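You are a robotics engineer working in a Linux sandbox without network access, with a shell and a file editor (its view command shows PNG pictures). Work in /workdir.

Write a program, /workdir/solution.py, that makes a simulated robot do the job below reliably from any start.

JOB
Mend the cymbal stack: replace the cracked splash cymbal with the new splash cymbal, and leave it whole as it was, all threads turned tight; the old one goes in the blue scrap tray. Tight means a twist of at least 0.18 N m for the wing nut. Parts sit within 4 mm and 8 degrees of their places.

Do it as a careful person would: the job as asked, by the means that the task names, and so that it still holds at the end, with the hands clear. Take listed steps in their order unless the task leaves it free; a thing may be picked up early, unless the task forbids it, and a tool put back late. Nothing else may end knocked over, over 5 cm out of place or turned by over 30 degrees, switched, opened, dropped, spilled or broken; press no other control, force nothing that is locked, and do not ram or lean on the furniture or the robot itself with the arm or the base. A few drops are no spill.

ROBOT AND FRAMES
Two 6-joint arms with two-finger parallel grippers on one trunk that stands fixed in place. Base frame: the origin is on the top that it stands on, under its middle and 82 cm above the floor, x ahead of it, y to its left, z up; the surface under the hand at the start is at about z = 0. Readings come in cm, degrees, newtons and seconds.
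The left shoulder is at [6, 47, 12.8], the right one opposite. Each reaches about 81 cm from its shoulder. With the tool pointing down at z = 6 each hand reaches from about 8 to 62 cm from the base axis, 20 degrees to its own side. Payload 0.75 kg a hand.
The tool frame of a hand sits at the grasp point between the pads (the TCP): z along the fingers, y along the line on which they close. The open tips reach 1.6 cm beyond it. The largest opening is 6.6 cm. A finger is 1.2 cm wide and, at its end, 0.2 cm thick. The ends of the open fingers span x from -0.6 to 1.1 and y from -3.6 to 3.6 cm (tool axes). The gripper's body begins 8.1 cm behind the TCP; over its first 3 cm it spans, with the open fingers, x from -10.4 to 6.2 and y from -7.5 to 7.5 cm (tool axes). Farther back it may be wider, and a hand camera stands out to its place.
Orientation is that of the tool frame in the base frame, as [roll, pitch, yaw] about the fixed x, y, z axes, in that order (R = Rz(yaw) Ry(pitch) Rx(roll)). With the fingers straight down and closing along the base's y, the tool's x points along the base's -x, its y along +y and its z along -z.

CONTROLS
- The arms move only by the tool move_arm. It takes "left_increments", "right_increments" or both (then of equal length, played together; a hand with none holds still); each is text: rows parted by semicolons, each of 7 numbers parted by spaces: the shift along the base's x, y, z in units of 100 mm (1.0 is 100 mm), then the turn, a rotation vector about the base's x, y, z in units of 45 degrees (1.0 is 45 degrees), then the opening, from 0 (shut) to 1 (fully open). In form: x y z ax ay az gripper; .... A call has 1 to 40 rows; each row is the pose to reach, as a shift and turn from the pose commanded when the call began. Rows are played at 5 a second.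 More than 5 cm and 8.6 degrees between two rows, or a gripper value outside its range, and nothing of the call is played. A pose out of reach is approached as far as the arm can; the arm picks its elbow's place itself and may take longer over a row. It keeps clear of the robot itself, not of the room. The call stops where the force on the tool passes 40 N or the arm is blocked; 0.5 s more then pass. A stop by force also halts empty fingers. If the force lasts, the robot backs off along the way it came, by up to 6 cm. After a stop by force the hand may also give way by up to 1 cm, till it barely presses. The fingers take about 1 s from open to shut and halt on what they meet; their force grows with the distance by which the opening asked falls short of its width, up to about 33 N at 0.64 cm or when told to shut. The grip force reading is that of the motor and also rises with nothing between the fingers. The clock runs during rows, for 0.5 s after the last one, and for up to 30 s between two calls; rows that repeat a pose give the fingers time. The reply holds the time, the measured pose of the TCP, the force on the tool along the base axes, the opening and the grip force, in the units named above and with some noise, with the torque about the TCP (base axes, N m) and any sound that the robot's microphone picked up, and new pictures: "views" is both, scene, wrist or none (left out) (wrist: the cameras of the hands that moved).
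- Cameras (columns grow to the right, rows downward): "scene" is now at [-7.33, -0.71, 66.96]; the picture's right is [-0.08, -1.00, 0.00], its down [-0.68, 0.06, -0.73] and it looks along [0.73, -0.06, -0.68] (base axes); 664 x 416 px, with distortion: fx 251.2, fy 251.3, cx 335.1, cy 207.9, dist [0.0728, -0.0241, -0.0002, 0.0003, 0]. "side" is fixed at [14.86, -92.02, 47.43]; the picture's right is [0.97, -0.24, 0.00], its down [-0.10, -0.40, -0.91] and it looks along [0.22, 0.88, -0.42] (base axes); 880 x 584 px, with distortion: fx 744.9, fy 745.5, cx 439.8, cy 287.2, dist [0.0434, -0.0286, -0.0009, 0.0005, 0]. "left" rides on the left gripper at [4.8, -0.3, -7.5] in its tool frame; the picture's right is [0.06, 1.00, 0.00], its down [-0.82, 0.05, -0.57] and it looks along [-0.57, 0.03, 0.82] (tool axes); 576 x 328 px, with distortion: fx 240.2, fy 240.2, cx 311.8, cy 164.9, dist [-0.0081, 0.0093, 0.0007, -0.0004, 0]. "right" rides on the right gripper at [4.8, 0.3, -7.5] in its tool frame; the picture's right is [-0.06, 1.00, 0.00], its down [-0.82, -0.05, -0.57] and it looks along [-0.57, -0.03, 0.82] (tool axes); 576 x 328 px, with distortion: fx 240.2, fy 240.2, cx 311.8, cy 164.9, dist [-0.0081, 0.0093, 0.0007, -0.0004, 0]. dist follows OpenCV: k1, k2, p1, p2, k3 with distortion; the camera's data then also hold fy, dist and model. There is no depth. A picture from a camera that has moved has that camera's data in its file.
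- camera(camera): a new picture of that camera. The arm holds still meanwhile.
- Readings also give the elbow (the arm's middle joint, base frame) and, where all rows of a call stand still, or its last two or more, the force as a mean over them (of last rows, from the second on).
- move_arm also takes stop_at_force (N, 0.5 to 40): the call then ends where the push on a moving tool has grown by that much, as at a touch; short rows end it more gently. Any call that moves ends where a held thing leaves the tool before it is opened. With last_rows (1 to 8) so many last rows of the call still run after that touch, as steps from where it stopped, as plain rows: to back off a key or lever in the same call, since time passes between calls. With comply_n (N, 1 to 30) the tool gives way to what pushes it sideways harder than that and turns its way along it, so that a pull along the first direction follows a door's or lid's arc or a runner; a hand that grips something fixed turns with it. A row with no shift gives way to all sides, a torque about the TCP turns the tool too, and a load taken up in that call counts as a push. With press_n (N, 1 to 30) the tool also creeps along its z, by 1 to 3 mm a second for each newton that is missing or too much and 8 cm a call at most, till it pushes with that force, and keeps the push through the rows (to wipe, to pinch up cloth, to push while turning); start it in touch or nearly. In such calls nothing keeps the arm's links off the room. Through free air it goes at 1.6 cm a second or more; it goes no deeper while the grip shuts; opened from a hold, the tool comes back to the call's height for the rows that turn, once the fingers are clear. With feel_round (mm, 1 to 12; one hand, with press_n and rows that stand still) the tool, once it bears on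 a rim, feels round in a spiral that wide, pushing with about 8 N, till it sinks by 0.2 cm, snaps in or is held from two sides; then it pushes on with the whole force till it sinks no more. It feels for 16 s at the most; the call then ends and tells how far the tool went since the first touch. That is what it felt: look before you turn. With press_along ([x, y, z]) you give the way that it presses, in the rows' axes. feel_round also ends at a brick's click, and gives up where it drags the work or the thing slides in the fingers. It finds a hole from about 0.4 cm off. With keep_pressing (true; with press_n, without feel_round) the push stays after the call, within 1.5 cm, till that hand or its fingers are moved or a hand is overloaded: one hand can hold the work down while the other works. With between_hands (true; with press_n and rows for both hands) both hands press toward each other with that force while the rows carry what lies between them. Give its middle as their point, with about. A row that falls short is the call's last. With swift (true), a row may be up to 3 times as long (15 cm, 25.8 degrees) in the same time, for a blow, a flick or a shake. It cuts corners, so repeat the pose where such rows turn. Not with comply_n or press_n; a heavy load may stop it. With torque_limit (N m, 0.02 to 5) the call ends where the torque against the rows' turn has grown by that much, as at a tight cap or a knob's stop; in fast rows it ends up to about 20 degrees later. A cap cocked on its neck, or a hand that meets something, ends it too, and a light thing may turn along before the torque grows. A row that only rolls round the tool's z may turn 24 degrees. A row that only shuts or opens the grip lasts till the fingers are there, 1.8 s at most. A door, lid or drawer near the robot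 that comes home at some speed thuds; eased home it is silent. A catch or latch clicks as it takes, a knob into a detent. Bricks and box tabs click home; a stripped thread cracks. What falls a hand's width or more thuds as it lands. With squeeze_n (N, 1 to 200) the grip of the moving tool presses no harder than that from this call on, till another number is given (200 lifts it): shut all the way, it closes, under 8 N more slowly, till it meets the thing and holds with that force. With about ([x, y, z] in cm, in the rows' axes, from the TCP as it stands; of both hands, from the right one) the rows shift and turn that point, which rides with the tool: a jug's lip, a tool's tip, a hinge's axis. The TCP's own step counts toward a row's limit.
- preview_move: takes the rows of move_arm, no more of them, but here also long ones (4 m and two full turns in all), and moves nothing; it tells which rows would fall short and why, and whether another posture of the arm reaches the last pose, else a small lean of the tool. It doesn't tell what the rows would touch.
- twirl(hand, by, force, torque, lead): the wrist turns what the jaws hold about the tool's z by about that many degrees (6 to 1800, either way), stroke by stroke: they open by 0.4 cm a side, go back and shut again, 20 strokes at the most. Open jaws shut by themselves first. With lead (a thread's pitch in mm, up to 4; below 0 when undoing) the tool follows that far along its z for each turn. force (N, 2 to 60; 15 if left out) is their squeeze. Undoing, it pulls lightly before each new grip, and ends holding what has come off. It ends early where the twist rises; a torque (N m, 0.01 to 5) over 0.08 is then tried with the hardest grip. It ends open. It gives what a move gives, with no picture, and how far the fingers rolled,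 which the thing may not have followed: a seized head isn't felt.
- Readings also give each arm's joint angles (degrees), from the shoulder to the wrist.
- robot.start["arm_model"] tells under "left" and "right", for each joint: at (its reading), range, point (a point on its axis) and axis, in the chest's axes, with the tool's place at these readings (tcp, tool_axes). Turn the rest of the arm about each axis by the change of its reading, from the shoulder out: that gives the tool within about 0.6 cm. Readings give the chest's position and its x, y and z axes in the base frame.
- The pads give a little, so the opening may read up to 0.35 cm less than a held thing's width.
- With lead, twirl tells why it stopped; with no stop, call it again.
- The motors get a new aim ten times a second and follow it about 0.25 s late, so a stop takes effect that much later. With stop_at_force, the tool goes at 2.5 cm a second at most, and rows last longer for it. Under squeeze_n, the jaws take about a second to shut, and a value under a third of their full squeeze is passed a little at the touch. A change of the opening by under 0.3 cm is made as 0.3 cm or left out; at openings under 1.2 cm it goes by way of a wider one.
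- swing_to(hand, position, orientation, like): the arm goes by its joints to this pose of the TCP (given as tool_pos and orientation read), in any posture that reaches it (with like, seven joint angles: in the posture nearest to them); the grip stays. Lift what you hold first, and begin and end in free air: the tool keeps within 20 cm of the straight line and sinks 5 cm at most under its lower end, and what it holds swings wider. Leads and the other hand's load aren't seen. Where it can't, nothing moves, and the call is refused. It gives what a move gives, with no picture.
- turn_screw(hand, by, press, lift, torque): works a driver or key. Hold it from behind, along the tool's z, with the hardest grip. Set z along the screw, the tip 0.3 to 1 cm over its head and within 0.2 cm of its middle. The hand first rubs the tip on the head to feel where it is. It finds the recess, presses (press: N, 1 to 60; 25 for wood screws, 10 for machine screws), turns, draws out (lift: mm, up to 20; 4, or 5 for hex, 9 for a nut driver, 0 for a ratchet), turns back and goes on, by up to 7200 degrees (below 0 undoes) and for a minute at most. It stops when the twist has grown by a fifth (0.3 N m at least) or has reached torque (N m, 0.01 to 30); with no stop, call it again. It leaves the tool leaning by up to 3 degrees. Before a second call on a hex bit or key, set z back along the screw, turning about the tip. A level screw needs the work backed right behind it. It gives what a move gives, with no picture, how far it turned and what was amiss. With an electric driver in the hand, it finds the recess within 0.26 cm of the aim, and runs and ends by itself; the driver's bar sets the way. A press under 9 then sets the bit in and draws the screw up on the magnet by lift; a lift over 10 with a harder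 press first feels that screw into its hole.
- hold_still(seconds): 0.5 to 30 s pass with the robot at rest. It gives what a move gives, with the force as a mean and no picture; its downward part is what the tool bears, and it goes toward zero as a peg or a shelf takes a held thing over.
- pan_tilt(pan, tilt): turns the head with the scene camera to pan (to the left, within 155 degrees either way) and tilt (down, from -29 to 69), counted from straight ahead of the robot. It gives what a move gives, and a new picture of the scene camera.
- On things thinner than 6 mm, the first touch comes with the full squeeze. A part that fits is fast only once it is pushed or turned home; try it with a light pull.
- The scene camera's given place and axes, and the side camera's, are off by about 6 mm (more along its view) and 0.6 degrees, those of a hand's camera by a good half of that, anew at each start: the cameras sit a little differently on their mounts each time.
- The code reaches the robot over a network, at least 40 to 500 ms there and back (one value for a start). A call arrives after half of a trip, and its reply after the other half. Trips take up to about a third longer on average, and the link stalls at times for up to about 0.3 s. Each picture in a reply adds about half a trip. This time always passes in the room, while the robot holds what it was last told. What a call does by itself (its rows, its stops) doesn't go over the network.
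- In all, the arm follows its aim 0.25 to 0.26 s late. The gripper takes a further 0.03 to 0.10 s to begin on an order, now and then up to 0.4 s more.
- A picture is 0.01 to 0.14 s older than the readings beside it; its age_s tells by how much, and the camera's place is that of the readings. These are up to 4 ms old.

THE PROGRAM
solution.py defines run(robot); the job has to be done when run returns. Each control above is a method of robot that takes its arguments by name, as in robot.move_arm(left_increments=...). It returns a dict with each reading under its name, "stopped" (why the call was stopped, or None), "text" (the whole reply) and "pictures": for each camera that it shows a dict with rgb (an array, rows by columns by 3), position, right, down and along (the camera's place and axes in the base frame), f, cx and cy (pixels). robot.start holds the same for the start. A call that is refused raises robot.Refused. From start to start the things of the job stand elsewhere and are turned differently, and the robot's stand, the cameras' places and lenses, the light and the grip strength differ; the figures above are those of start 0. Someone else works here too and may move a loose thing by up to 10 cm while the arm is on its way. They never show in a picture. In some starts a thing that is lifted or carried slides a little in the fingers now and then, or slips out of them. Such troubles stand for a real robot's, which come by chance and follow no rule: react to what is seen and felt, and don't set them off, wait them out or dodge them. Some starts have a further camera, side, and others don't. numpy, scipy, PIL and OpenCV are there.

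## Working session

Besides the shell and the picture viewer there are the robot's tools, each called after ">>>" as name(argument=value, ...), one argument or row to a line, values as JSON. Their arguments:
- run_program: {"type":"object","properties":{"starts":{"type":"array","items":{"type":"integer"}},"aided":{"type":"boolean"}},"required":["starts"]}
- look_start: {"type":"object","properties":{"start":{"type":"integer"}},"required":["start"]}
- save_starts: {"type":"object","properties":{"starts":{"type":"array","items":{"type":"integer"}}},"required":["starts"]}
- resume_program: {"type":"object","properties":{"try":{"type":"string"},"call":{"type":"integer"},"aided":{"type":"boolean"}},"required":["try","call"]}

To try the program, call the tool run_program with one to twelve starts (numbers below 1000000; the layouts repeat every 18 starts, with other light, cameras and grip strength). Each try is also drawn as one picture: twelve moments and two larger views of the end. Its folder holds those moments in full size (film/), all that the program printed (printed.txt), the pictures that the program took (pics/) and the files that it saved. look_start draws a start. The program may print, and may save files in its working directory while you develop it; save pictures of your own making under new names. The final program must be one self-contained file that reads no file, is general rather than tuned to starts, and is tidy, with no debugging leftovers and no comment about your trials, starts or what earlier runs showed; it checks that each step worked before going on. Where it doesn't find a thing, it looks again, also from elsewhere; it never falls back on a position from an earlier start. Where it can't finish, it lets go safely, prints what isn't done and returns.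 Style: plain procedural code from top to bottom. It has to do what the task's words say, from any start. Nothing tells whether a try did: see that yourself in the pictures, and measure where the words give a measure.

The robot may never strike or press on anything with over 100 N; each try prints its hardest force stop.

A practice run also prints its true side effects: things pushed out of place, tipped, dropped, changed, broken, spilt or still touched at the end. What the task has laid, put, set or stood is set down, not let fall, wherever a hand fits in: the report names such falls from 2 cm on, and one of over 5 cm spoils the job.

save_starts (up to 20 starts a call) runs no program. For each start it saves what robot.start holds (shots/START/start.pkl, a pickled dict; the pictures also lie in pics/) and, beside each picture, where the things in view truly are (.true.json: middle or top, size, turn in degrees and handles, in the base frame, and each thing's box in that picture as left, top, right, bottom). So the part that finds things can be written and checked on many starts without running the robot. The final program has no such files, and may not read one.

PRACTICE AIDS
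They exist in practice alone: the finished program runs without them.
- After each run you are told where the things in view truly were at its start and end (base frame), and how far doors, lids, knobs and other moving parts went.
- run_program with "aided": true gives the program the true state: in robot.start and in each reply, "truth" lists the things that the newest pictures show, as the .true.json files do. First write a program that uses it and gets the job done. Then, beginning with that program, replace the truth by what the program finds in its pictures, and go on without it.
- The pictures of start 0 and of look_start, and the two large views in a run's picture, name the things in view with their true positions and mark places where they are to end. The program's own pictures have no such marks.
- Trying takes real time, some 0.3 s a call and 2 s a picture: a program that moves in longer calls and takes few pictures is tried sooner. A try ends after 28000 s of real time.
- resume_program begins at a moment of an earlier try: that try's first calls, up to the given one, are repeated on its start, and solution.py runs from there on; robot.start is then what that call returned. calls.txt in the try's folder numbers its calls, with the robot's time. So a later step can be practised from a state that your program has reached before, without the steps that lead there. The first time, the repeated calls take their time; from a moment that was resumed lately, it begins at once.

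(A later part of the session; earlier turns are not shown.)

```bash
cd /workdir && wc -l src/*.py && ls
```

```text
  128 src/a_head.py
  232 src/b_arm.py
  147 src/c_room.py
  266 src/d_see.py
  104 src/d_see_parts.py
  125 src/e_learn.py
  148 src/f_find.py
  406 src/g_handle.py
  190 src/h_nut.py
  132 src/z_run.py
 1878 total
__pycache__
build.py
chk.py
dev.py
devtrace.py
empty.py
f1.py
f2.py
f3.py
f4.py
h1.py
h2.py
job.py
kin.py
ks.py
lg.py
lib_final.py
mk
mx
old
ov.py
pics
plot.py
runs
shots
solution.py
src
st.py
start0
tools_montage.py
tr
v
vis.py
x1.py
x10.py
x11.py
x12.py
x13.py
x14.py
x15.py
x16.py
x17.py
x18.py
x19.py
x2.py
x3.py
x4.py
x5.py
x6.py
x7.py
x8.py
x9.py
xb.py
xs.py
xt.py
xt_old.py
```

```bash
cd /workdir && cat src/g_handle.py
```

```text
# ------------------------------------------------------------------------ taking and setting down

def plan_of(poses, room=9.0, **details):
    return SimpleNamespace(poses=poses, room=room, **details)


def best_plan(cell, arm, plans, enough=2.5):
    """The first of these plans whose tool poses all leave enough room, else the roomiest."""
    best = plan_of([], 0.6)
    for plan in plans:
        path = []
        for pose in plan.poses:
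            angles = angles_for(arm, pose) if plan.room > best.room else None
            if angles is None or (path and np.abs(angles - path[-1]).max() > 60):
                break
            plan.room = min(plan.room, clearance(cell, arm, angles, fingers=False))
            path.append(angles)
        if len(path) == len(plan.poses) and plan.room > best.room:
            best = plan
        if best.room >= enough:
            break
    trace("plan", arm.name, {k: v for k, v in vars(best).items() if np.isscalar(v)})  #dev
    if not best.poses:
        raise Missed(f"the {arm.name} arm has no room for the next move")
    return best


def azimuths(arm, place, step=15, first=0):
    """All headings of the hand, from the one straight out from the shoulder."""
    outward = azimuth_of(place - arm.points[0]) + first
    return [outward + turn for turn in sorted(range(-180, 180, step), key=abs)]


def backed(pose, distance):
    return pose @ pose_of((0, 0, -distance))


def held_at(part, place, azimuth, tilt=0.0):
    """The tool pose that holds the part's entry at this place, its far side tilted down."""
    x, z = part.in_hand[0, :3], part.in_hand[2, :3]
    ahead = z if abs(z[2]) < 0.95 else -x
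    axes = rotation(heading(azimuth + 90) * tilt) @ rotation(UP * (azimuth - azimuth_of(ahead)))
    return pose_of(place - axes[:, 2] * part.entry, axes) @ inverse(part.in_hand)


def take_hold(cell, arm, part, in_hand, widths):
    """Shuts the fingers, and checks by their opening that the part is between them."""
    opening = arm.opening
    set_fingers(cell, arm, 0.0, rows=4, squeeze_n=200 if part.is_cymbal else part.squeeze)
    trace("shut", part.name, arm.width, cell.reply[arm.name + "_gripper_force"])  #dev
    if not widths[0] < arm.width < widths[1]:
        set_fingers(cell, arm, opening)
        return False
    note_held(arm, part, in_hand)
    return True


def finger_room(cell, part, poses, opening):
    points = np.vstack([carry(pose, finger_points(6.6 * opening, side)) for pose in poses for side in (1, -1)])
    if (points[:, 2] - floor_under(cell, points)).min() < 0.15:
        return 0.0
    return 9.0 if on_rod(cell, part) and not part.is_cymbal else 3 * things_gap(cell, points, but=part)


def small_grips(cell, arm, part):
    """Ways to grip the felt by its side, or the nut by its wings' ends or, failing that, by one wing's faces."""
    place = part.pose[:3, 3]
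    if part is cell.felt:
        spins = [azimuth - azimuth_of(part.pose[:3, 0]) for azimuth in azimuths(arm, place, 20)]
        ways = [(spin, (0, 0, 1.5), (0, pitch, roll), 0.9, (2.3, 3.6), 9)
                for roll in (0, 180) for pitch in (60, 75, 45, 90) for spin in spins]
    else:
        turns = list(product((0, 180), (90, 75, 60, 48), (0, 180)))
        ways = [(spin, (0, 0, 1.8), (0, pitch, roll), 0.5, (4.8, 5.5), 9) for roll, pitch, spin in turns]
        ways += [(spin, (0, -2.0, 1.9), (90, pitch, roll), 0.8, (0.25, 0.7), 1.3 if roll else 1.1) for roll, pitch, spin in turns]
    for margin, (spin, middle, attitude, back, widths, merit) in product((1.6, 0.8), ways):
        pose = part.pose @ turning(UP * spin) @ backed(pose_of(middle, tool_axes(*attitude)), back)
        away = shifted(pose, UP * (ROD_TOP + 2.5 - place[2])) if on_rod(cell, part) else backed(shifted(pose, UP), 5)
        opening = min(1.0, (widths[1] + margin) / 6.6)
        room = min(merit, 2 * margin, finger_room(cell, part, [pose, backed(pose, 2), backed(pose, 4)], opening))
        yield plan_of([backed(pose, 5), pose, away], room, spin=spin, opening=opening, widths=widths)


def pick_small(cell, arm, part):
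    plan = best_plan(cell, arm, small_grips(cell, arm, part))
    expected = part.pose
    travel(cell, arm, plan.poses[0], plan.opening)
    if not see_again(cell, look(cell, arm.name), part):
        part.pose = None
        raise Missed(f"the {part.name} is not where it was")
    if np.linalg.norm(part.pose[:3, 3] - expected[:3, 3]) > 0.8:
        raise Missed(f"the {part.name} has moved")
    hover, grip, away = (part.pose @ inverse(expected) @ pose for pose in plan.poses)
    from_rod = on_rod(cell, part)
    glide(cell, arm, backed(grip, 2.5), grip, step=0.6)
    settle(cell, arm, grip, (0.12, 0.12, 0.2))
    set_fingers(cell, arm, min(plan.opening, (plan.widths[1] + 0.4) / 6.6))
    in_hand = inverse(true_tool(arm)) @ part.pose @ turning(UP * plan.spin)
    if not take_hold(cell, arm, part, shifted(in_hand, [0, -in_hand[1, 3], 0]), plan.widths):
        glide(cell, arm, hover)
        raise Missed(f"the fingers missed the {part.name}")
    tool = true_tool(arm)
    if from_rod:
        glide(cell, arm, shifted(tool, UP * (away[2, 3] - tool[2, 3])), step=0.3)
    else:
        glide(cell, arm, shifted(tool, UP), away, step=0.5)
    see_held(cell, arm)


def park(cell, arm):
    """Stands the nut or the felt on the mat in front of the stack."""
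    part = arm.held
    spots = [(-13, 1), (-13, -7), (-13, 6)] if part is cell.felt else [(-13, -7), (-13, 6.5), (-13, 1)]
    plans = []
    for spot in spots:
        place = on_board(cell, *spot, MAT_TOP)[:3, 3]
        room = things_gap(cell, part.hull + place)
        for azimuth in azimuths(arm, place):
            pose = held_at(part, place, azimuth)
            plans.append(plan_of([shifted(pose, UP * 4), pose, backed(pose, 5)], place=place, azimuth=azimuth,
                                 room=min(2 * room, finger_room(cell, part, [shifted(pose, UP * 0.3)], 1.0))))
    plan = best_plan(cell, arm, plans)
    travel(cell, arm, plan.poses[0])
    see_held(cell, arm)
    pose = held_at(part, plan.place, plan.azimuth)
    glide(cell, arm, shifted(pose, UP * 0.5))
    settle(cell, arm, shifted(pose, UP * 0.5), (0.3, 0.3, 0.2))
    glide(cell, arm, shifted(pose, -UP * 0.15), step=0.2)
    release_small(cell, arm, MAT_TOP)


def release_small(cell, arm, height):
    part, tool = arm.held, true_tool(arm)
    pose = tool @ part.in_hand
    let_go(arm, pose_of([*pose[:2, 3], height], rotation(UP * azimuth_of(pose[:3, 0]))))
    set_fingers(cell, arm, 1.0)
    glide(cell, arm, backed(tool, 5), step=0.7)
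    if not see_again(cell, look(cell, arm.name), part):
        part.pose = None
        raise Missed(f"the {part.name} did not stay where it was set")
    if abs(part.pose[2, 3] - height) < 0.5:
        part.pose[2, 3] = height


# A cymbal is pinched by its rim, one finger under it. It is tipped for this, so that the hand
# stays above the table.

TIP = 20.0
PINCH_WIDTHS = (0.07, 0.45)


def pinch_on(part, azimuth, roll):
    """The tool's pose in the frame of a cymbal that it pinches."""
    axes = tool_axes(azimuth, -part.slope, roll)
    return pose_of(-part.radius * heading(azimuth) + axes[:, 2] * 0.6, axes)


def lower_tip_at(tip, azimuth, pitch, roll):
    """The pose of the open hand whose lower fingertip is at this place."""
    axes = tool_axes(azimuth, pitch, roll)
    return pose_of(tip - axes @ [0, -3.3 * np.sign(axes[2, 1]), 1.6], axes)


def scoop_poses(part, pose, azimuth, pitch, roll):
    """The open hand's way to having its lower fingertip under the rim of a resting cymbal."""
    ahead = unit(heading(azimuth) - pose[:3, 2] * (heading(azimuth) @ pose[:3, 2]))
    tip = pose[:3, 3] + ahead * (2.0 - part.radius) - UP * (0.45 + 2.0 * np.tan(np.radians(pitch)))
    under = lower_tip_at(tip, azimuth, pitch, roll)
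    return [shifted(under, UP * 4 - 3 * heading(azimuth)), shifted(under, -3 * heading(azimuth)), under]


def cymbal_grips(cell, part, headings):
    entry = carry(part.pose, UP * part.entry)
    lift = ROD_TOP + 3 - entry[2] if on_rod(cell, part) else 7
    for azimuth, pitch, roll in product(headings, (18, 26), (90, -90)):
        tipping = turning(heading(azimuth + 90) * TIP, entry + 1.5 * heading(azimuth))
        pinch = tipping @ pose_of(entry - UP * part.entry) @ pinch_on(part, azimuth, roll)
        poses = scoop_poses(part, part.pose, azimuth, pitch, roll) + [pinch, shifted(pinch, UP * lift)]
        yield plan_of(poses, azimuth=azimuth, pitch=pitch, roll=roll)


def pick_cymbal(cell, arm, part):
    headings = [-arm.side * (90 + turn) for turn in sorted(range(-60, 61, 10), key=abs)]
    plan = best_plan(cell, arm, cymbal_grips(cell, part, headings))
    travel(cell, arm, plan.poses[0], 1.0)
    if not see_again(cell, look(cell, arm.name), part, 0.2, 3.0) and not see_again(cell, look(cell, "scene"), part, 0.2, 3.0):
        part.pose = None
        raise Missed(f"the {part.name} is not where it was")
    plan = next(other for other in cymbal_grips(cell, part, [plan.azimuth])
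                if (other.pitch, other.roll) == (plan.pitch, plan.roll))
    hover, before, under, pinch, lifted = plan.poses
    glide(cell, arm, before)
    settle(cell, arm, before, (0.2, 0.2, 0.15))
    glide(cell, arm, under, step=0.5)
    glide(cell, arm, pinch, opening=0.4, step=0.4)
    if not take_hold(cell, arm, part, inverse(pinch_on(part, plan.azimuth, plan.roll)), PINCH_WIDTHS):
        glide(cell, arm, under, before, hover, opening=1.0, step=0.5)
        raise Missed(f"the fingers missed the {part.name}")
    part.roll = plan.roll
    glide(cell, arm, lifted, step=0.3)


def thread_onto_rod(cell, arm, over_rod):
    """Lowers the held part's hole over the rod's end, feeling round for it if it catches there."""
    part = arm.held
    glide(cell, arm, over_rod(ROD_TOP + 1.3), step=0.6)
    see_held(cell, arm)
    glide(cell, arm, over_rod(ROD_TOP + 0.4), step=0.25)
    settle(cell, arm, over_rod(ROD_TOP + 0.4), (0.07, 0.07, 0.25), carry(part.in_hand, UP * part.entry))
    in_hand, pressing = part.in_hand, over_rod(ROD_TOP - 1.0)
    glide(cell, arm, pressing, step=0.2)
    for radius in (0.25, 0.4, 0.55, None):
        see_held(cell, arm)
        trace("entry", entry_of(cell, part), arm.force)  #dev
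        if entry_of(cell, part)[2] < ROD_TOP - 0.5:
            return np.linalg.norm(entry_of(cell, part)[:2]) < 0.6
        if radius:
            glide(cell, arm, *(shifted(pressing, radius * heading(turn)) for turn in range(0, 400, 45)), pressing, step=0.2)
    part.in_hand = in_hand
    return False


def put_on_rod(cell, arm, height):
    """Slides the held part down the rod until it rests at this height, and lets go of it."""
    part = arm.held
    tilt, seat = TIP if part.is_cymbal else 0.0, on_stand(cell, height)
    lowest = height + part.entry + (0.4 if part.is_cymbal else -0.1)

    def over_rod(level, azimuth):
        return held_at(part, on_stand(cell, level)[:3, 3], azimuth, tilt)

    def leaving(azimuth):
        if part.is_cymbal:
            return scoop_poses(part, seat, azimuth, 14, part.roll)[::-1]
        return [backed(over_rod(lowest, azimuth), 5)]

    plan = best_plan(cell, arm, (plan_of([over_rod(ROD_TOP + 3, azimuth), over_rod(lowest, azimuth)] + leaving(azimuth),
                                         azimuth=azimuth) for azimuth in azimuths(arm, seat[:3, 3], 10)))
    travel(cell, arm, plan.poses[0])
    if not thread_onto_rod(cell, arm, lambda level: over_rod(level, plan.azimuth)):
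        glide(cell, arm, over_rod(ROD_TOP + 3, plan.azimuth), step=0.4)
        raise Missed(f"the {part.name} did not go over the rod")
    glide(cell, arm, over_rod(lowest, plan.azimuth), step=0.25)
    trace("lowest", entry_of(cell, part), arm.force)  #dev
    if part.is_cymbal:
        let_go(arm, seat)
        set_fingers(cell, arm, 0.5)
        under, before, hover = leaving(plan.azimuth)
        glide(cell, arm, under, opening=1.0, step=0.3)
        glide(cell, arm, before, hover, step=0.6)
        if not see_again(cell, look(cell, arm.name), part, 0.2, 4.0) and not see_again(cell, look(cell, "scene"), part, 0.2, 4.0):
            part.pose = None
    else:
        release_small(cell, arm, height)
    if not on_rod(cell, part):
        raise Missed(f"the {part.name} is not on the rod")


def nudge_level(cell, arm, part):
    """A cymbal lies askew while its hole hangs on the rod's sleeve: a push at its low side frees it."""
    stand_by(cell, other_arm(cell, arm))
    for push in range(5):
        lean = part.pose[:3, 2]
        if angle_between(lean, UP) < 2.5:
            return
        low = unit(lean * [1, 1, 0])
        rim = on_stand(cell, part.pose[2, 3] - part.radius * (lean @ low))[:3, 3] + low * part.radius
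        plans = []
        for pitch, azimuth in product((70, 55, 85), azimuths(arm, rim)):
            axes = tool_axes(azimuth, pitch, 0)
            fingers = np.vstack([finger_points(0, 1), finger_points(0, -1)]) @ axes.T
            fingers -= UP * (fingers[:, 2].min() + 0.7)
            pose = pose_of(rim + fingers[0] - axes @ FINGER[0] - low * (fingers[fingers[:, 2] < 0.4] @ low).min(), axes)
            poses = [shifted(pose, low + UP * 4), shifted(pose, low), shifted(pose, -low * (0.55 + 0.15 * push))]
            plans.append(plan_of(poses, finger_room(cell, part, poses, 0.0)))
        above, beside, pushing = best_plan(cell, arm, plans).poses
        travel(cell, arm, above, 0.0)
        glide(cell, arm, beside, step=0.6)
        settle(cell, arm, beside, (0.2, 0.2, 0.15), UP * 1.6)
        glide(cell, arm, pushing, step=0.15)
        trace("push", carry(inverse(cell.board), carry(true_tool(arm), UP * 1.6)), carry(inverse(cell.board), carry(pushing, UP * 1.6)))  #dev
        glide(cell, arm, beside, above, step=0.5)
        stand_by(cell, arm)
        if not see_again(cell, look(cell, "scene"), part, 0.2, 3.0, [on_stand(cell, part.seat), part.pose]):
            break
    raise Missed(f"the {part.name} does not lie level")


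def stand_by(cell, arm):
    """Takes the hand, with what it holds, out of the other hand's way."""
    x, y, z = true_tool(arm)[:3, 3]
    if y * arm.side > 30 and z > 24 and (arm.held or arm.opening == 1):
        return None
    if not arm.held:
        return travel(cell, arm, rest_pose(arm), 1.0)
    places = [np.array([x, y * arm.side, z]) for z in (24, 28) for y in (32, 26) for x in (30, 34)]
    plans = (plan_of([held_at(arm.held, place, azimuth, 35)]) for place in places for azimuth in azimuths(arm, place)[:3])
    return travel(cell, arm, best_plan(cell, arm, plans, 3).poses[0])


def hand_over(cell, giver):
    """Passes the cymbal to the other hand, which pinches the opposite side of its rim."""
    part, taker = giver.held, other_arm(cell, giver)
    stand_by(cell, taker)
    plans = []
    for x, z, turn in product((30, 34, 38), (24, 28), (80, 70, 60)):
        place, azimuth = np.array([x, 0, z]), turn * giver.side
        pinch = pose_of(place - UP * part.entry) @ pinch_on(part, azimuth, 90)
        if all(angles is not None and clearance(cell, taker, angles, fingers=False) > 2.5
               for angles in (angles_for(taker, pinch), angles_for(taker, backed(pinch, 6)))):
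            plans.append(plan_of([held_at(part, place, -azimuth)], azimuth=azimuth))
    plan = best_plan(cell, giver, plans)
    travel(cell, giver, plan.poses[0])
    see_held(cell, giver)
    pose = pose_now(cell, part)
    grip = pinch_on(part, plan.azimuth, 90)
    pinch = pose_of(pose[:3, 3], axes_from(pose[:3, 2], heading(0))) @ grip
    travel(cell, taker, backed(pinch, 6), 1.0)
    glide(cell, taker, pinch)
    settle(cell, taker, pinch, (0.2, 0.2, 0.15))
    if giver.held is not part or not take_hold(cell, taker, part, inverse(grip), PINCH_WIDTHS):
        glide(cell, taker, backed(pinch, 6))
        raise Missed(f"the {taker.name} hand did not get hold of the {part.name}")
    giver.held, part.roll = None, 90
    set_fingers(cell, giver, 1.0)
    glide(cell, giver, backed(true_tool(giver), 6))


def laying_plans(part, ground, headings):
    """The far rim is set on the ground and the near rim is let down on the lower finger.

    That finger then stands up and leaves toward a corner, where the rim cannot follow it.
    """
    for azimuth in headings:
        ahead, aside = heading(azimuth), heading(azimuth + 90)
        far = ground[:3, 3] + ahead * (part.radius + 0.5)
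        near = far - ahead * 2 * part.radius
        down = held_at(part, far, azimuth, 21)
        rim = carry(down @ part.in_hand, part.hull[:18])
        lowest = rim[rim[:, 2].argmin()]
        down = shifted(down, far - lowest + aside * (aside @ (lowest - rim.mean(axis=0))))
        corners = carry(ground, 0.92 * part.radius * np.array(list(product((-1, 1), (-1, 1), [0]))))
        corner = corners[(corners @ ahead).argmin()]
        tips = [(near + ahead * 2.7 + UP * 0.41 * part.radius, 24), (near + ahead * 1.8 + UP * 2.0, 45),
                (near + ahead + UP * 1.2, 62), (corner + UP * 1.1, 70), (corner + UP * 7, 70)]
        yield plan_of([shifted(down, UP * 6), shifted(down, UP * 0.7), down]
                      + [lower_tip_at(tip, azimuth, pitch, part.roll) for tip, pitch in tips],
                      azimuth=azimuth, ground=ground)


def lay_flat(cell, arm, plan):
    glide(cell, arm, plan.poses[1])
    settle(cell, arm, plan.poses[1], (0.2, 0.2, 0.2))
    glide(cell, arm, plan.poses[2], step=0.2)
    let_go(arm, plan.ground)
    set_fingers(cell, arm, 0.4)
    for pose in plan.poses[3:]:
        glide(cell, arm, pose, opening=1.0, step=0.5)
    stand_by(cell, arm)


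def lay_in_tray(cell, arm):
    part = arm.held

    def plans(*headings):
        return laying_plans(part, cell.tray @ pose_of(UP * TRAY_FLOOR), headings)

    see_held(cell, arm)
    see_tray(cell)
    plan = best_plan(cell, arm, plans(110, 100, 120, 90, 130, 80, 70, 60))
    travel(cell, arm, plan.poses[0])
    see_held(cell, arm)
    moved = see_tray(cell)
    if moved is None or moved > 1.5:
        stand_by(cell, arm)
        raise Missed("the scrap tray is not where it was")
    lay_flat(cell, arm, next(plans(plan.azimuth)))
    if not see_again(cell, look(cell, "scene"), part, 1.0, 2.0) or not in_tray(cell, part):
        raise Missed(f"the {part.name} does not lie flat in the tray")


def lay_aside(cell, arm):
    """Lays the held cymbal on the table beside the board."""
    headings = [-arm.side * turn for turn in range(-60, 121, 30)]
    grounds = [on_board(cell, x, y * arm.side, 0) for y in (50, 55) for x in (5, 10, 0, 15)]
    plan = best_plan(cell, arm, (plan for ground in grounds for plan in laying_plans(arm.held, ground, headings)))
    travel(cell, arm, plan.poses[0])
    lay_flat(cell, arm, plan)


def back_off(cell, arm):
    """After a mishap: lets go of anything on the rod, and draws the hand back from the work."""
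    part = arm.held
    if part and not round_rod(cell, part):
        return
    if part:
        play(cell, arm, line_of(arm, [shifted(true_tool(arm), UP * min(0, part.seat + part.entry + 0.5 - entry_of(cell, part)[2]))], 0.3))
        let_go(arm, None)
    if clearance(cell, arm, arm.angles) < 2.5:
        set_fingers(cell, arm, 1.0)
        for distance in (6, 4, 2):
            angles = angles_for(arm, backed(true_tool(arm), distance))
            if angles is not None and clearance(cell, arm, angles, fingers=False) > 0.3:
                return glide(cell, arm, true_tool(arm, angles), step=0.6)
```

```bash
cd /workdir && cat src/z_run.py src/h_nut.py
```

```text
# --------------------------------------------------------------------------------------- the job

def set_up(cell):
    """Raises the hands out of the head's view, finds the board and learns the arms' errors."""
    if resumed(cell): return  #dev
    cell.arms = {name: set_up_arm(cell.robot.start, name) for name in HANDS}
    set_up_parts(cell)
    take_readings(cell, cell.robot.start)
    for arm in cell.arms.values():
        get_in_step(cell, arm)
        play(cell, arm, in_rows(arm, arm.angles, angles_for(arm, rest_pose(arm))))
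    find_board(cell)
    trace("board", cell.board[:3, 3], azimuth_of(cell.board[:3, 0]), cell.head_error[:3, 3], rotation_vector(cell.head_error))  #dev
    for arm in cell.arms.values():
        learn_arm(cell, arm)
        trace("errors", arm.errors)  #dev
        stand_by(cell, arm)


def hand_for(cell, part):
    if part.is_cymbal:
        return cell.arms["right" if part is cell.cracked else "left"]
    return other_arm(cell, nut_arm(cell)) if nut_arm(cell).held else nut_arm(cell)


def take(cell, part):
    """Sees to it that a hand holds the part, with the other hand out of its way."""
    arm = holder_of(cell, part) or hand_for(cell, part)
    if arm.held not in (None, part):
        hand_over(cell, arm)
    stand_by(cell, other_arm(cell, arm))
    if part is cell.nut and on_rod(cell, part):
        unscrew_nut(cell, arm)
    elif not arm.held:
        (pick_cymbal if part.is_cymbal else pick_small)(cell, arm, part)
    return arm


def things_left(cell):
    """What the job still lacks, as far as the places of the parts are known."""
    left = [f"the {part.name} is not on the rod" for part in cell.order if not on_rod(cell, part)]
    left += [f"the {part.name} lies askew" for part in stack_of(cell) if part.is_cymbal and lean_of(part) > 5]
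    left += ["the cracked splash is not in the scrap tray"] * (not in_tray(cell, cell.cracked))
    return left + ["the wing nut is not tight"] * (not cell.tight)


def inspect(cell):
    """With both hands clear, looks once more at the cymbals and the tray. Tells whether all is well."""
    for arm in cell.arms.values():
        stand_by(cell, arm)
    see_tray(cell)
    view = look(cell, "scene")
    for part in (cell.bell, cell.new, cell.cracked):
        if not see_again(cell, view, part, 0.3 if on_rod(cell, part) else 1.0):
            part.pose = None
    return not things_left(cell)


def next_step(cell):
    """Does the next thing that the places of the parts call for. Tells whether the job is done."""
    lost = [part for part in cell.parts if pose_now(cell, part) is None]
    stack = stack_of(cell)
    sound = stack == cell.order[:len(stack)] and not any(part.is_cymbal and lean_of(part) > 5 for part in stack[:-1])
    due = cell.order[len(stack)] if sound and len(stack) < 4 and in_tray(cell, cell.cracked) else None
    spare = [arm for arm in cell.arms.values() if arm.held in (cell.nut, cell.felt) and arm.held is not due]
    trace("STEP", [part.name for part in stack], "lost", [part.name for part in lost], "held", [arm.held and arm.held.name for arm in cell.arms.values()])  #dev
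    checkpoint(cell, "step")  #dev
    if lost:
        find_part(cell, lost[0])
    elif spare:
        park(cell, spare[0])
    elif not sound:
        take(cell, stack[-1])
    elif not in_tray(cell, cell.cracked):
        lay_in_tray(cell, take(cell, cell.cracked))
    elif stack and stack[-1].is_cymbal and lean_of(stack[-1]) > 2.5:
        nudge_level(cell, hand_for(cell, cell.felt), stack[-1])
    elif due:
        put_on_rod(cell, take(cell, due), due.seat + THREAD_LENGTH * (due is cell.nut))
    elif not cell.tight:
        tighten_nut(cell, nut_arm(cell))
    else:
        return inspect(cell)
    return False


def attempt(cell, action, *arguments):
    """Does the action and returns what it returns, or reports what went wrong with it."""
    try:
        return action(cell, *arguments)
    except (Missed, cell.robot.Refused) as trouble:
        print(f"Setback: {trouble}.")
        trace("MISSED", trouble)  #dev
        cell.setbacks += 1
        return None


def mend(cell):
    for _ in range(80):
        setbacks = cell.setbacks
        if attempt(cell, next_step):
            return
        if cell.setbacks > 15:
            break
        if cell.setbacks > setbacks:
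            for arm in cell.arms.values():
                attempt(cell, back_off, arm)
    raise Unfinished("too many steps went wrong")


def put_everything_down(cell):
    for arm, _ in product(cell.arms.values(), range(3)):
        attempt(cell, back_off, arm)
        if arm.held:
            attempt(cell, lay_aside if arm.held.is_cymbal else park, arm)
        attempt(cell, stand_by, arm)


def run(robot):
    robot = Logged(robot)  #dev
    cell = SimpleNamespace(robot=robot, setbacks=0)
    try:
        set_up(cell)
    except (Unfinished, Missed, robot.Refused) as trouble:
        print(f"Nothing is done: {trouble}.")
        return
    try:
        mend(cell)
        print("Done: the new splash is on the stack, the wing nut is tight, the cracked splash is in the tray.")
    except Unfinished as trouble:
        put_everything_down(cell)
        print(f"Stopped, because {trouble}. Not done: {'; '.join(things_left(cell)) or 'the last check'}.")
# ------------------------------------------------------------------------------- turning the nut

# For long turns the half-open fingers work like a spanner: each pushes one wing round, so they do
# not drag the loose stand about. They meet the wings this many degrees before lining up with them.
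SPANNER_WIDTH, SPANNER_LAG = 3.1, 45


def nut_arm(cell):
    return min(cell.arms.values(), key=lambda arm: np.linalg.norm(cell.board[:3, 3] - arm.points[0]))


def wing_angle(cell, arm, direction, lag=0):
    """The hand's turn, clockwise from straight out, at which it meets the wings with most travel left."""
    turn = azimuth_of(cell.nut.pose[:3, 3] - arm.points[0]) - azimuth_of(cell.nut.pose[:3, 0])
    return direction * ((direction * turn - lag + 90) % 180 - 90)


def over_nut(cell, arm, turn, rise):
    place = cell.nut.pose[:3, 3] + UP * rise
    return pose_of(place, tool_axes(azimuth_of(place - arm.points[0]) - turn, 90, 0))


def see_nut_on_rod(cell, arm):
    """Brings the open hand over the nut and measures where it is and how its wings stand."""
    nut = cell.nut
    travel(cell, arm, over_nut(cell, arm, wing_angle(cell, arm, 1), 7), 1.0)
    view, pose = look(cell, arm.name), nut.pose
    guesses = [pose @ turning(UP * spin) for spin in range(0, 180, 30)]
    fit = fit_part(cell, view, nut, guesses, spread_of(0.3, 0.3, 0.02, 0.5, 0.5, 10))
    if fit.good:
        fit.pose[2, 3] = pose[2, 3]
    else:
        fit = fit_part(cell, view, nut, poses_on_rod(cell, nut), spread_of(0.3, 0.3, 0.2, 0.5, 0.5, 10))
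    note(cell, "again", view, nut, fit.pose)  #dev
    if not fit.good:
        nut.pose = None
        raise Missed("the wing nut is not seen on the rod")
    shift = carry(inverse(on_stand(cell, 0)), fit.pose[:3, 3])[:2]
    if np.linalg.norm(shift) > 0.15:
        move_stand(cell, shift)
    nut.pose = pose_of(fit.pose[:3, 3], rotation(UP * azimuth_of(fit.pose[:3, 0])))


def place_hand(cell, arm, pose):
    """Turns the open hand and sets it at a pose round the nut."""
    if not arm.in_step:
        get_in_step(cell, arm)
    angles = angles_for(arm, pose)
    if angles is None:
        raise Unfinished("the wing nut is out of reach")
    roll_hand(cell, arm, twist_of(arm, angles) - twist_of(arm), 20)
    if np.linalg.norm(true_tool(arm)[:3, 3] - pose[:3, 3]) > 0.6:
        glide(cell, arm, pose, step=0.6)
    settle(cell, arm, pose, (0.1, 0.1, 0.25))


def turn_nut(cell, arm, angle, step, slack=0.0, **options):
    """Rolls the hand, clockwise from above, and keeps track of the nut. Returns how far the nut went."""
    before = twist_of(arm)
    roll_hand(cell, arm, angle, step, **options)
    turned = twist_of(arm) - before
    turned -= np.clip(turned, -slack, slack)
    cell.nut.pose = cell.nut.pose @ shifted(turning(-UP * turned), -UP * THREAD_PITCH * turned / 360)
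    trace("turn", angle, turned, "%.3f" % cell.nut.pose[2, 3], true_tool(arm)[:3, 3] - cell.nut.pose[:3, 3], arm.width, "T", cell.reply[arm.name + "_ft_torque"][2], "F", arm.force[2], cell.reply["stopped"])  #dev
    return abs(turned)


def spin_nut(cell, arm, direction):
    """Turns the nut on by up to half a turn. Tells whether it ran freely."""
    first = wing_angle(cell, arm, direction, SPANNER_LAG) - 20 * direction
    middle = over_nut(cell, arm, 0, 2.8) @ pose_of((-0.15, 0, 0))
    place_hand(cell, arm, middle @ turning(UP * first))
    set_fingers(cell, arm, SPANNER_WIDTH / 6.6, squeeze_n=200)
    angle = 105 * direction - first
    free = turn_nut(cell, arm, angle, 15, 20, torque_limit=0.25) > abs(angle) - 30
    set_fingers(cell, arm, 1.0)
    return free


def grip_wings(cell, arm, direction):
    place_hand(cell, arm, over_nut(cell, arm, wing_angle(cell, arm, direction), 2.2))
    set_fingers(cell, arm, 0.0, squeeze_n=cell.nut.squeeze)
    if not 4.8 < arm.width < 5.5:
        leave_nut(cell, arm)
        raise Missed("the fingers missed the nut's wings")


def leave_nut(cell, arm):
    set_fingers(cell, arm, 1.0)
    glide(cell, arm, shifted(true_tool(arm), UP * 5), step=0.7)


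def brace(cell, arm, rise):
    """Aims the hand this far above the nut that it grips, so that it pulls or presses with some newtons."""
    if not arm.in_step:
        get_in_step(cell, arm)
    command = arm.angles - droop(arm, arm.angles) + np.linalg.solve(jacobian(arm, arm.angles), [0, 0, rise, 0, 0, 0])
    send_rows(cell, arm, [(arm.command + command) / 2, command, command], 0.0)


def turn_pressing(cell, arm, angle):
    """Turns the nut while pressing on it, which steadies the stand and eases the thread."""
    grip_wings(cell, arm, np.sign(angle))
    brace(cell, arm, -0.5)
    return turn_nut(cell, arm, angle, 4, torque_limit=0.4)


def draw_off_nut(cell, arm):
    """Pulls lightly at the nut and lifts it off the rod. If it does not come, it is let down again."""
    grip_wings(cell, arm, -1)
    nut, tool = cell.nut, true_tool(arm)
    glide(cell, arm, shifted(tool, UP * 1.3), step=0.25)
    trace("pull", true_tool(arm)[2, 3] - tool[2, 3], arm.force)  #dev
    if true_tool(arm)[2, 3] < tool[2, 3] + 0.6:
        glide(cell, arm, shifted(tool, -UP * 0.3), step=0.25)
        set_fingers(cell, arm, 1.0)
        return False
    nut.pose[2, 3] = NUT_SEAT + THREAD_LENGTH
    note_held(arm, nut, inverse(tool) @ nut.pose)
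    glide(cell, arm, shifted(tool, UP * (ROD_TOP + 2.5 - NUT_SEAT - THREAD_LENGTH)), step=0.3)
    see_held(cell, arm)
    return True


def unscrew_nut(cell, arm):
    """Turns the nut up to the end of its thread and takes it off."""
    see_nut_on_rod(cell, arm)
    cell.tight, easy = False, cell.nut.pose[2, 3] > NUT_SEAT + 0.1
    for _ in range(30):
        if easy:
            easy = spin_nut(cell, arm, -1)
        else:
            easy = turn_pressing(cell, arm, -60) > 50 and cell.nut.pose[2, 3] > NUT_SEAT
            set_fingers(cell, arm, 1.0)
        if cell.nut.pose[2, 3] > NUT_SEAT + THREAD_LENGTH + 0.09 and draw_off_nut(cell, arm):
            return
    leave_nut(cell, arm)
    raise Missed("the wing nut does not come loose")


def twist_borne(cell, arm, direction):
    """Tries to turn the gripped nut by a few degrees. Returns the twist that this took."""
    turned, twist = 0.0, 0.0
    for _ in range(8):
        turned += turn_nut(cell, arm, (1.0 if twist > 0.2 else 2.0) * direction, 2, rests=2)
        twist = direction * cell.reply[arm.name + "_ft_torque"][2]
        if twist > FIRM + 0.03 or turned > 2.5:
            break
    return twist


def nut_is_firm(cell, arm):
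    """A tight nut resists both ways. It is drawn up for this test, as pressing on it eases its thread."""
    brace(cell, arm, 0.35)
    firm = twist_borne(cell, arm, -1) > FIRM and twist_borne(cell, arm, 1) > FIRM
    trace("FIRM", "%.3f" % cell.nut.pose[2, 3], firm, arm.force[2])  #dev
    brace(cell, arm, 0)
    set_fingers(cell, arm, 1.0)
    return firm


def ease_off_nut(cell, arm):
    """Two turns back let the stack spring up, so that the nut can bed down on it anew."""
    for _ in range(4):
        spin_nut(cell, arm, -1)
    leave_nut(cell, arm)


def tighten_nut(cell, arm):
    """Spins the nut down to the stack, then turns it on in short strokes until it is firm twice running."""
    stand_by(cell, other_arm(cell, arm))
    see_nut_on_rod(cell, arm)
    if cell.nut.pose[2, 3] > NUT_SEAT + 0.08:
        while cell.nut.pose[2, 3] > NUT_SEAT + 0.08 and spin_nut(cell, arm, 1):
            pass
        leave_nut(cell, arm)
        where(cell, "down")  #dev
        see_nut_on_rod(cell, arm)
    firm = 0
    while firm < 2 and cell.nut.pose[2, 3] > NUT_SEAT - 0.4:
        stalled = turn_pressing(cell, arm, 15 if firm else 45) < 10
        firm = firm + 1 if nut_is_firm(cell, arm) else 0
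        where(cell, "stroke")  #dev
        if stalled and not firm:
            ease_off_nut(cell, arm)
            raise Missed("the wing nut caught before it was tight")
    leave_nut(cell, arm)
    cell.tight = firm == 2
    if not cell.tight:
        raise Unfinished("the wing nut does not get tight")
```

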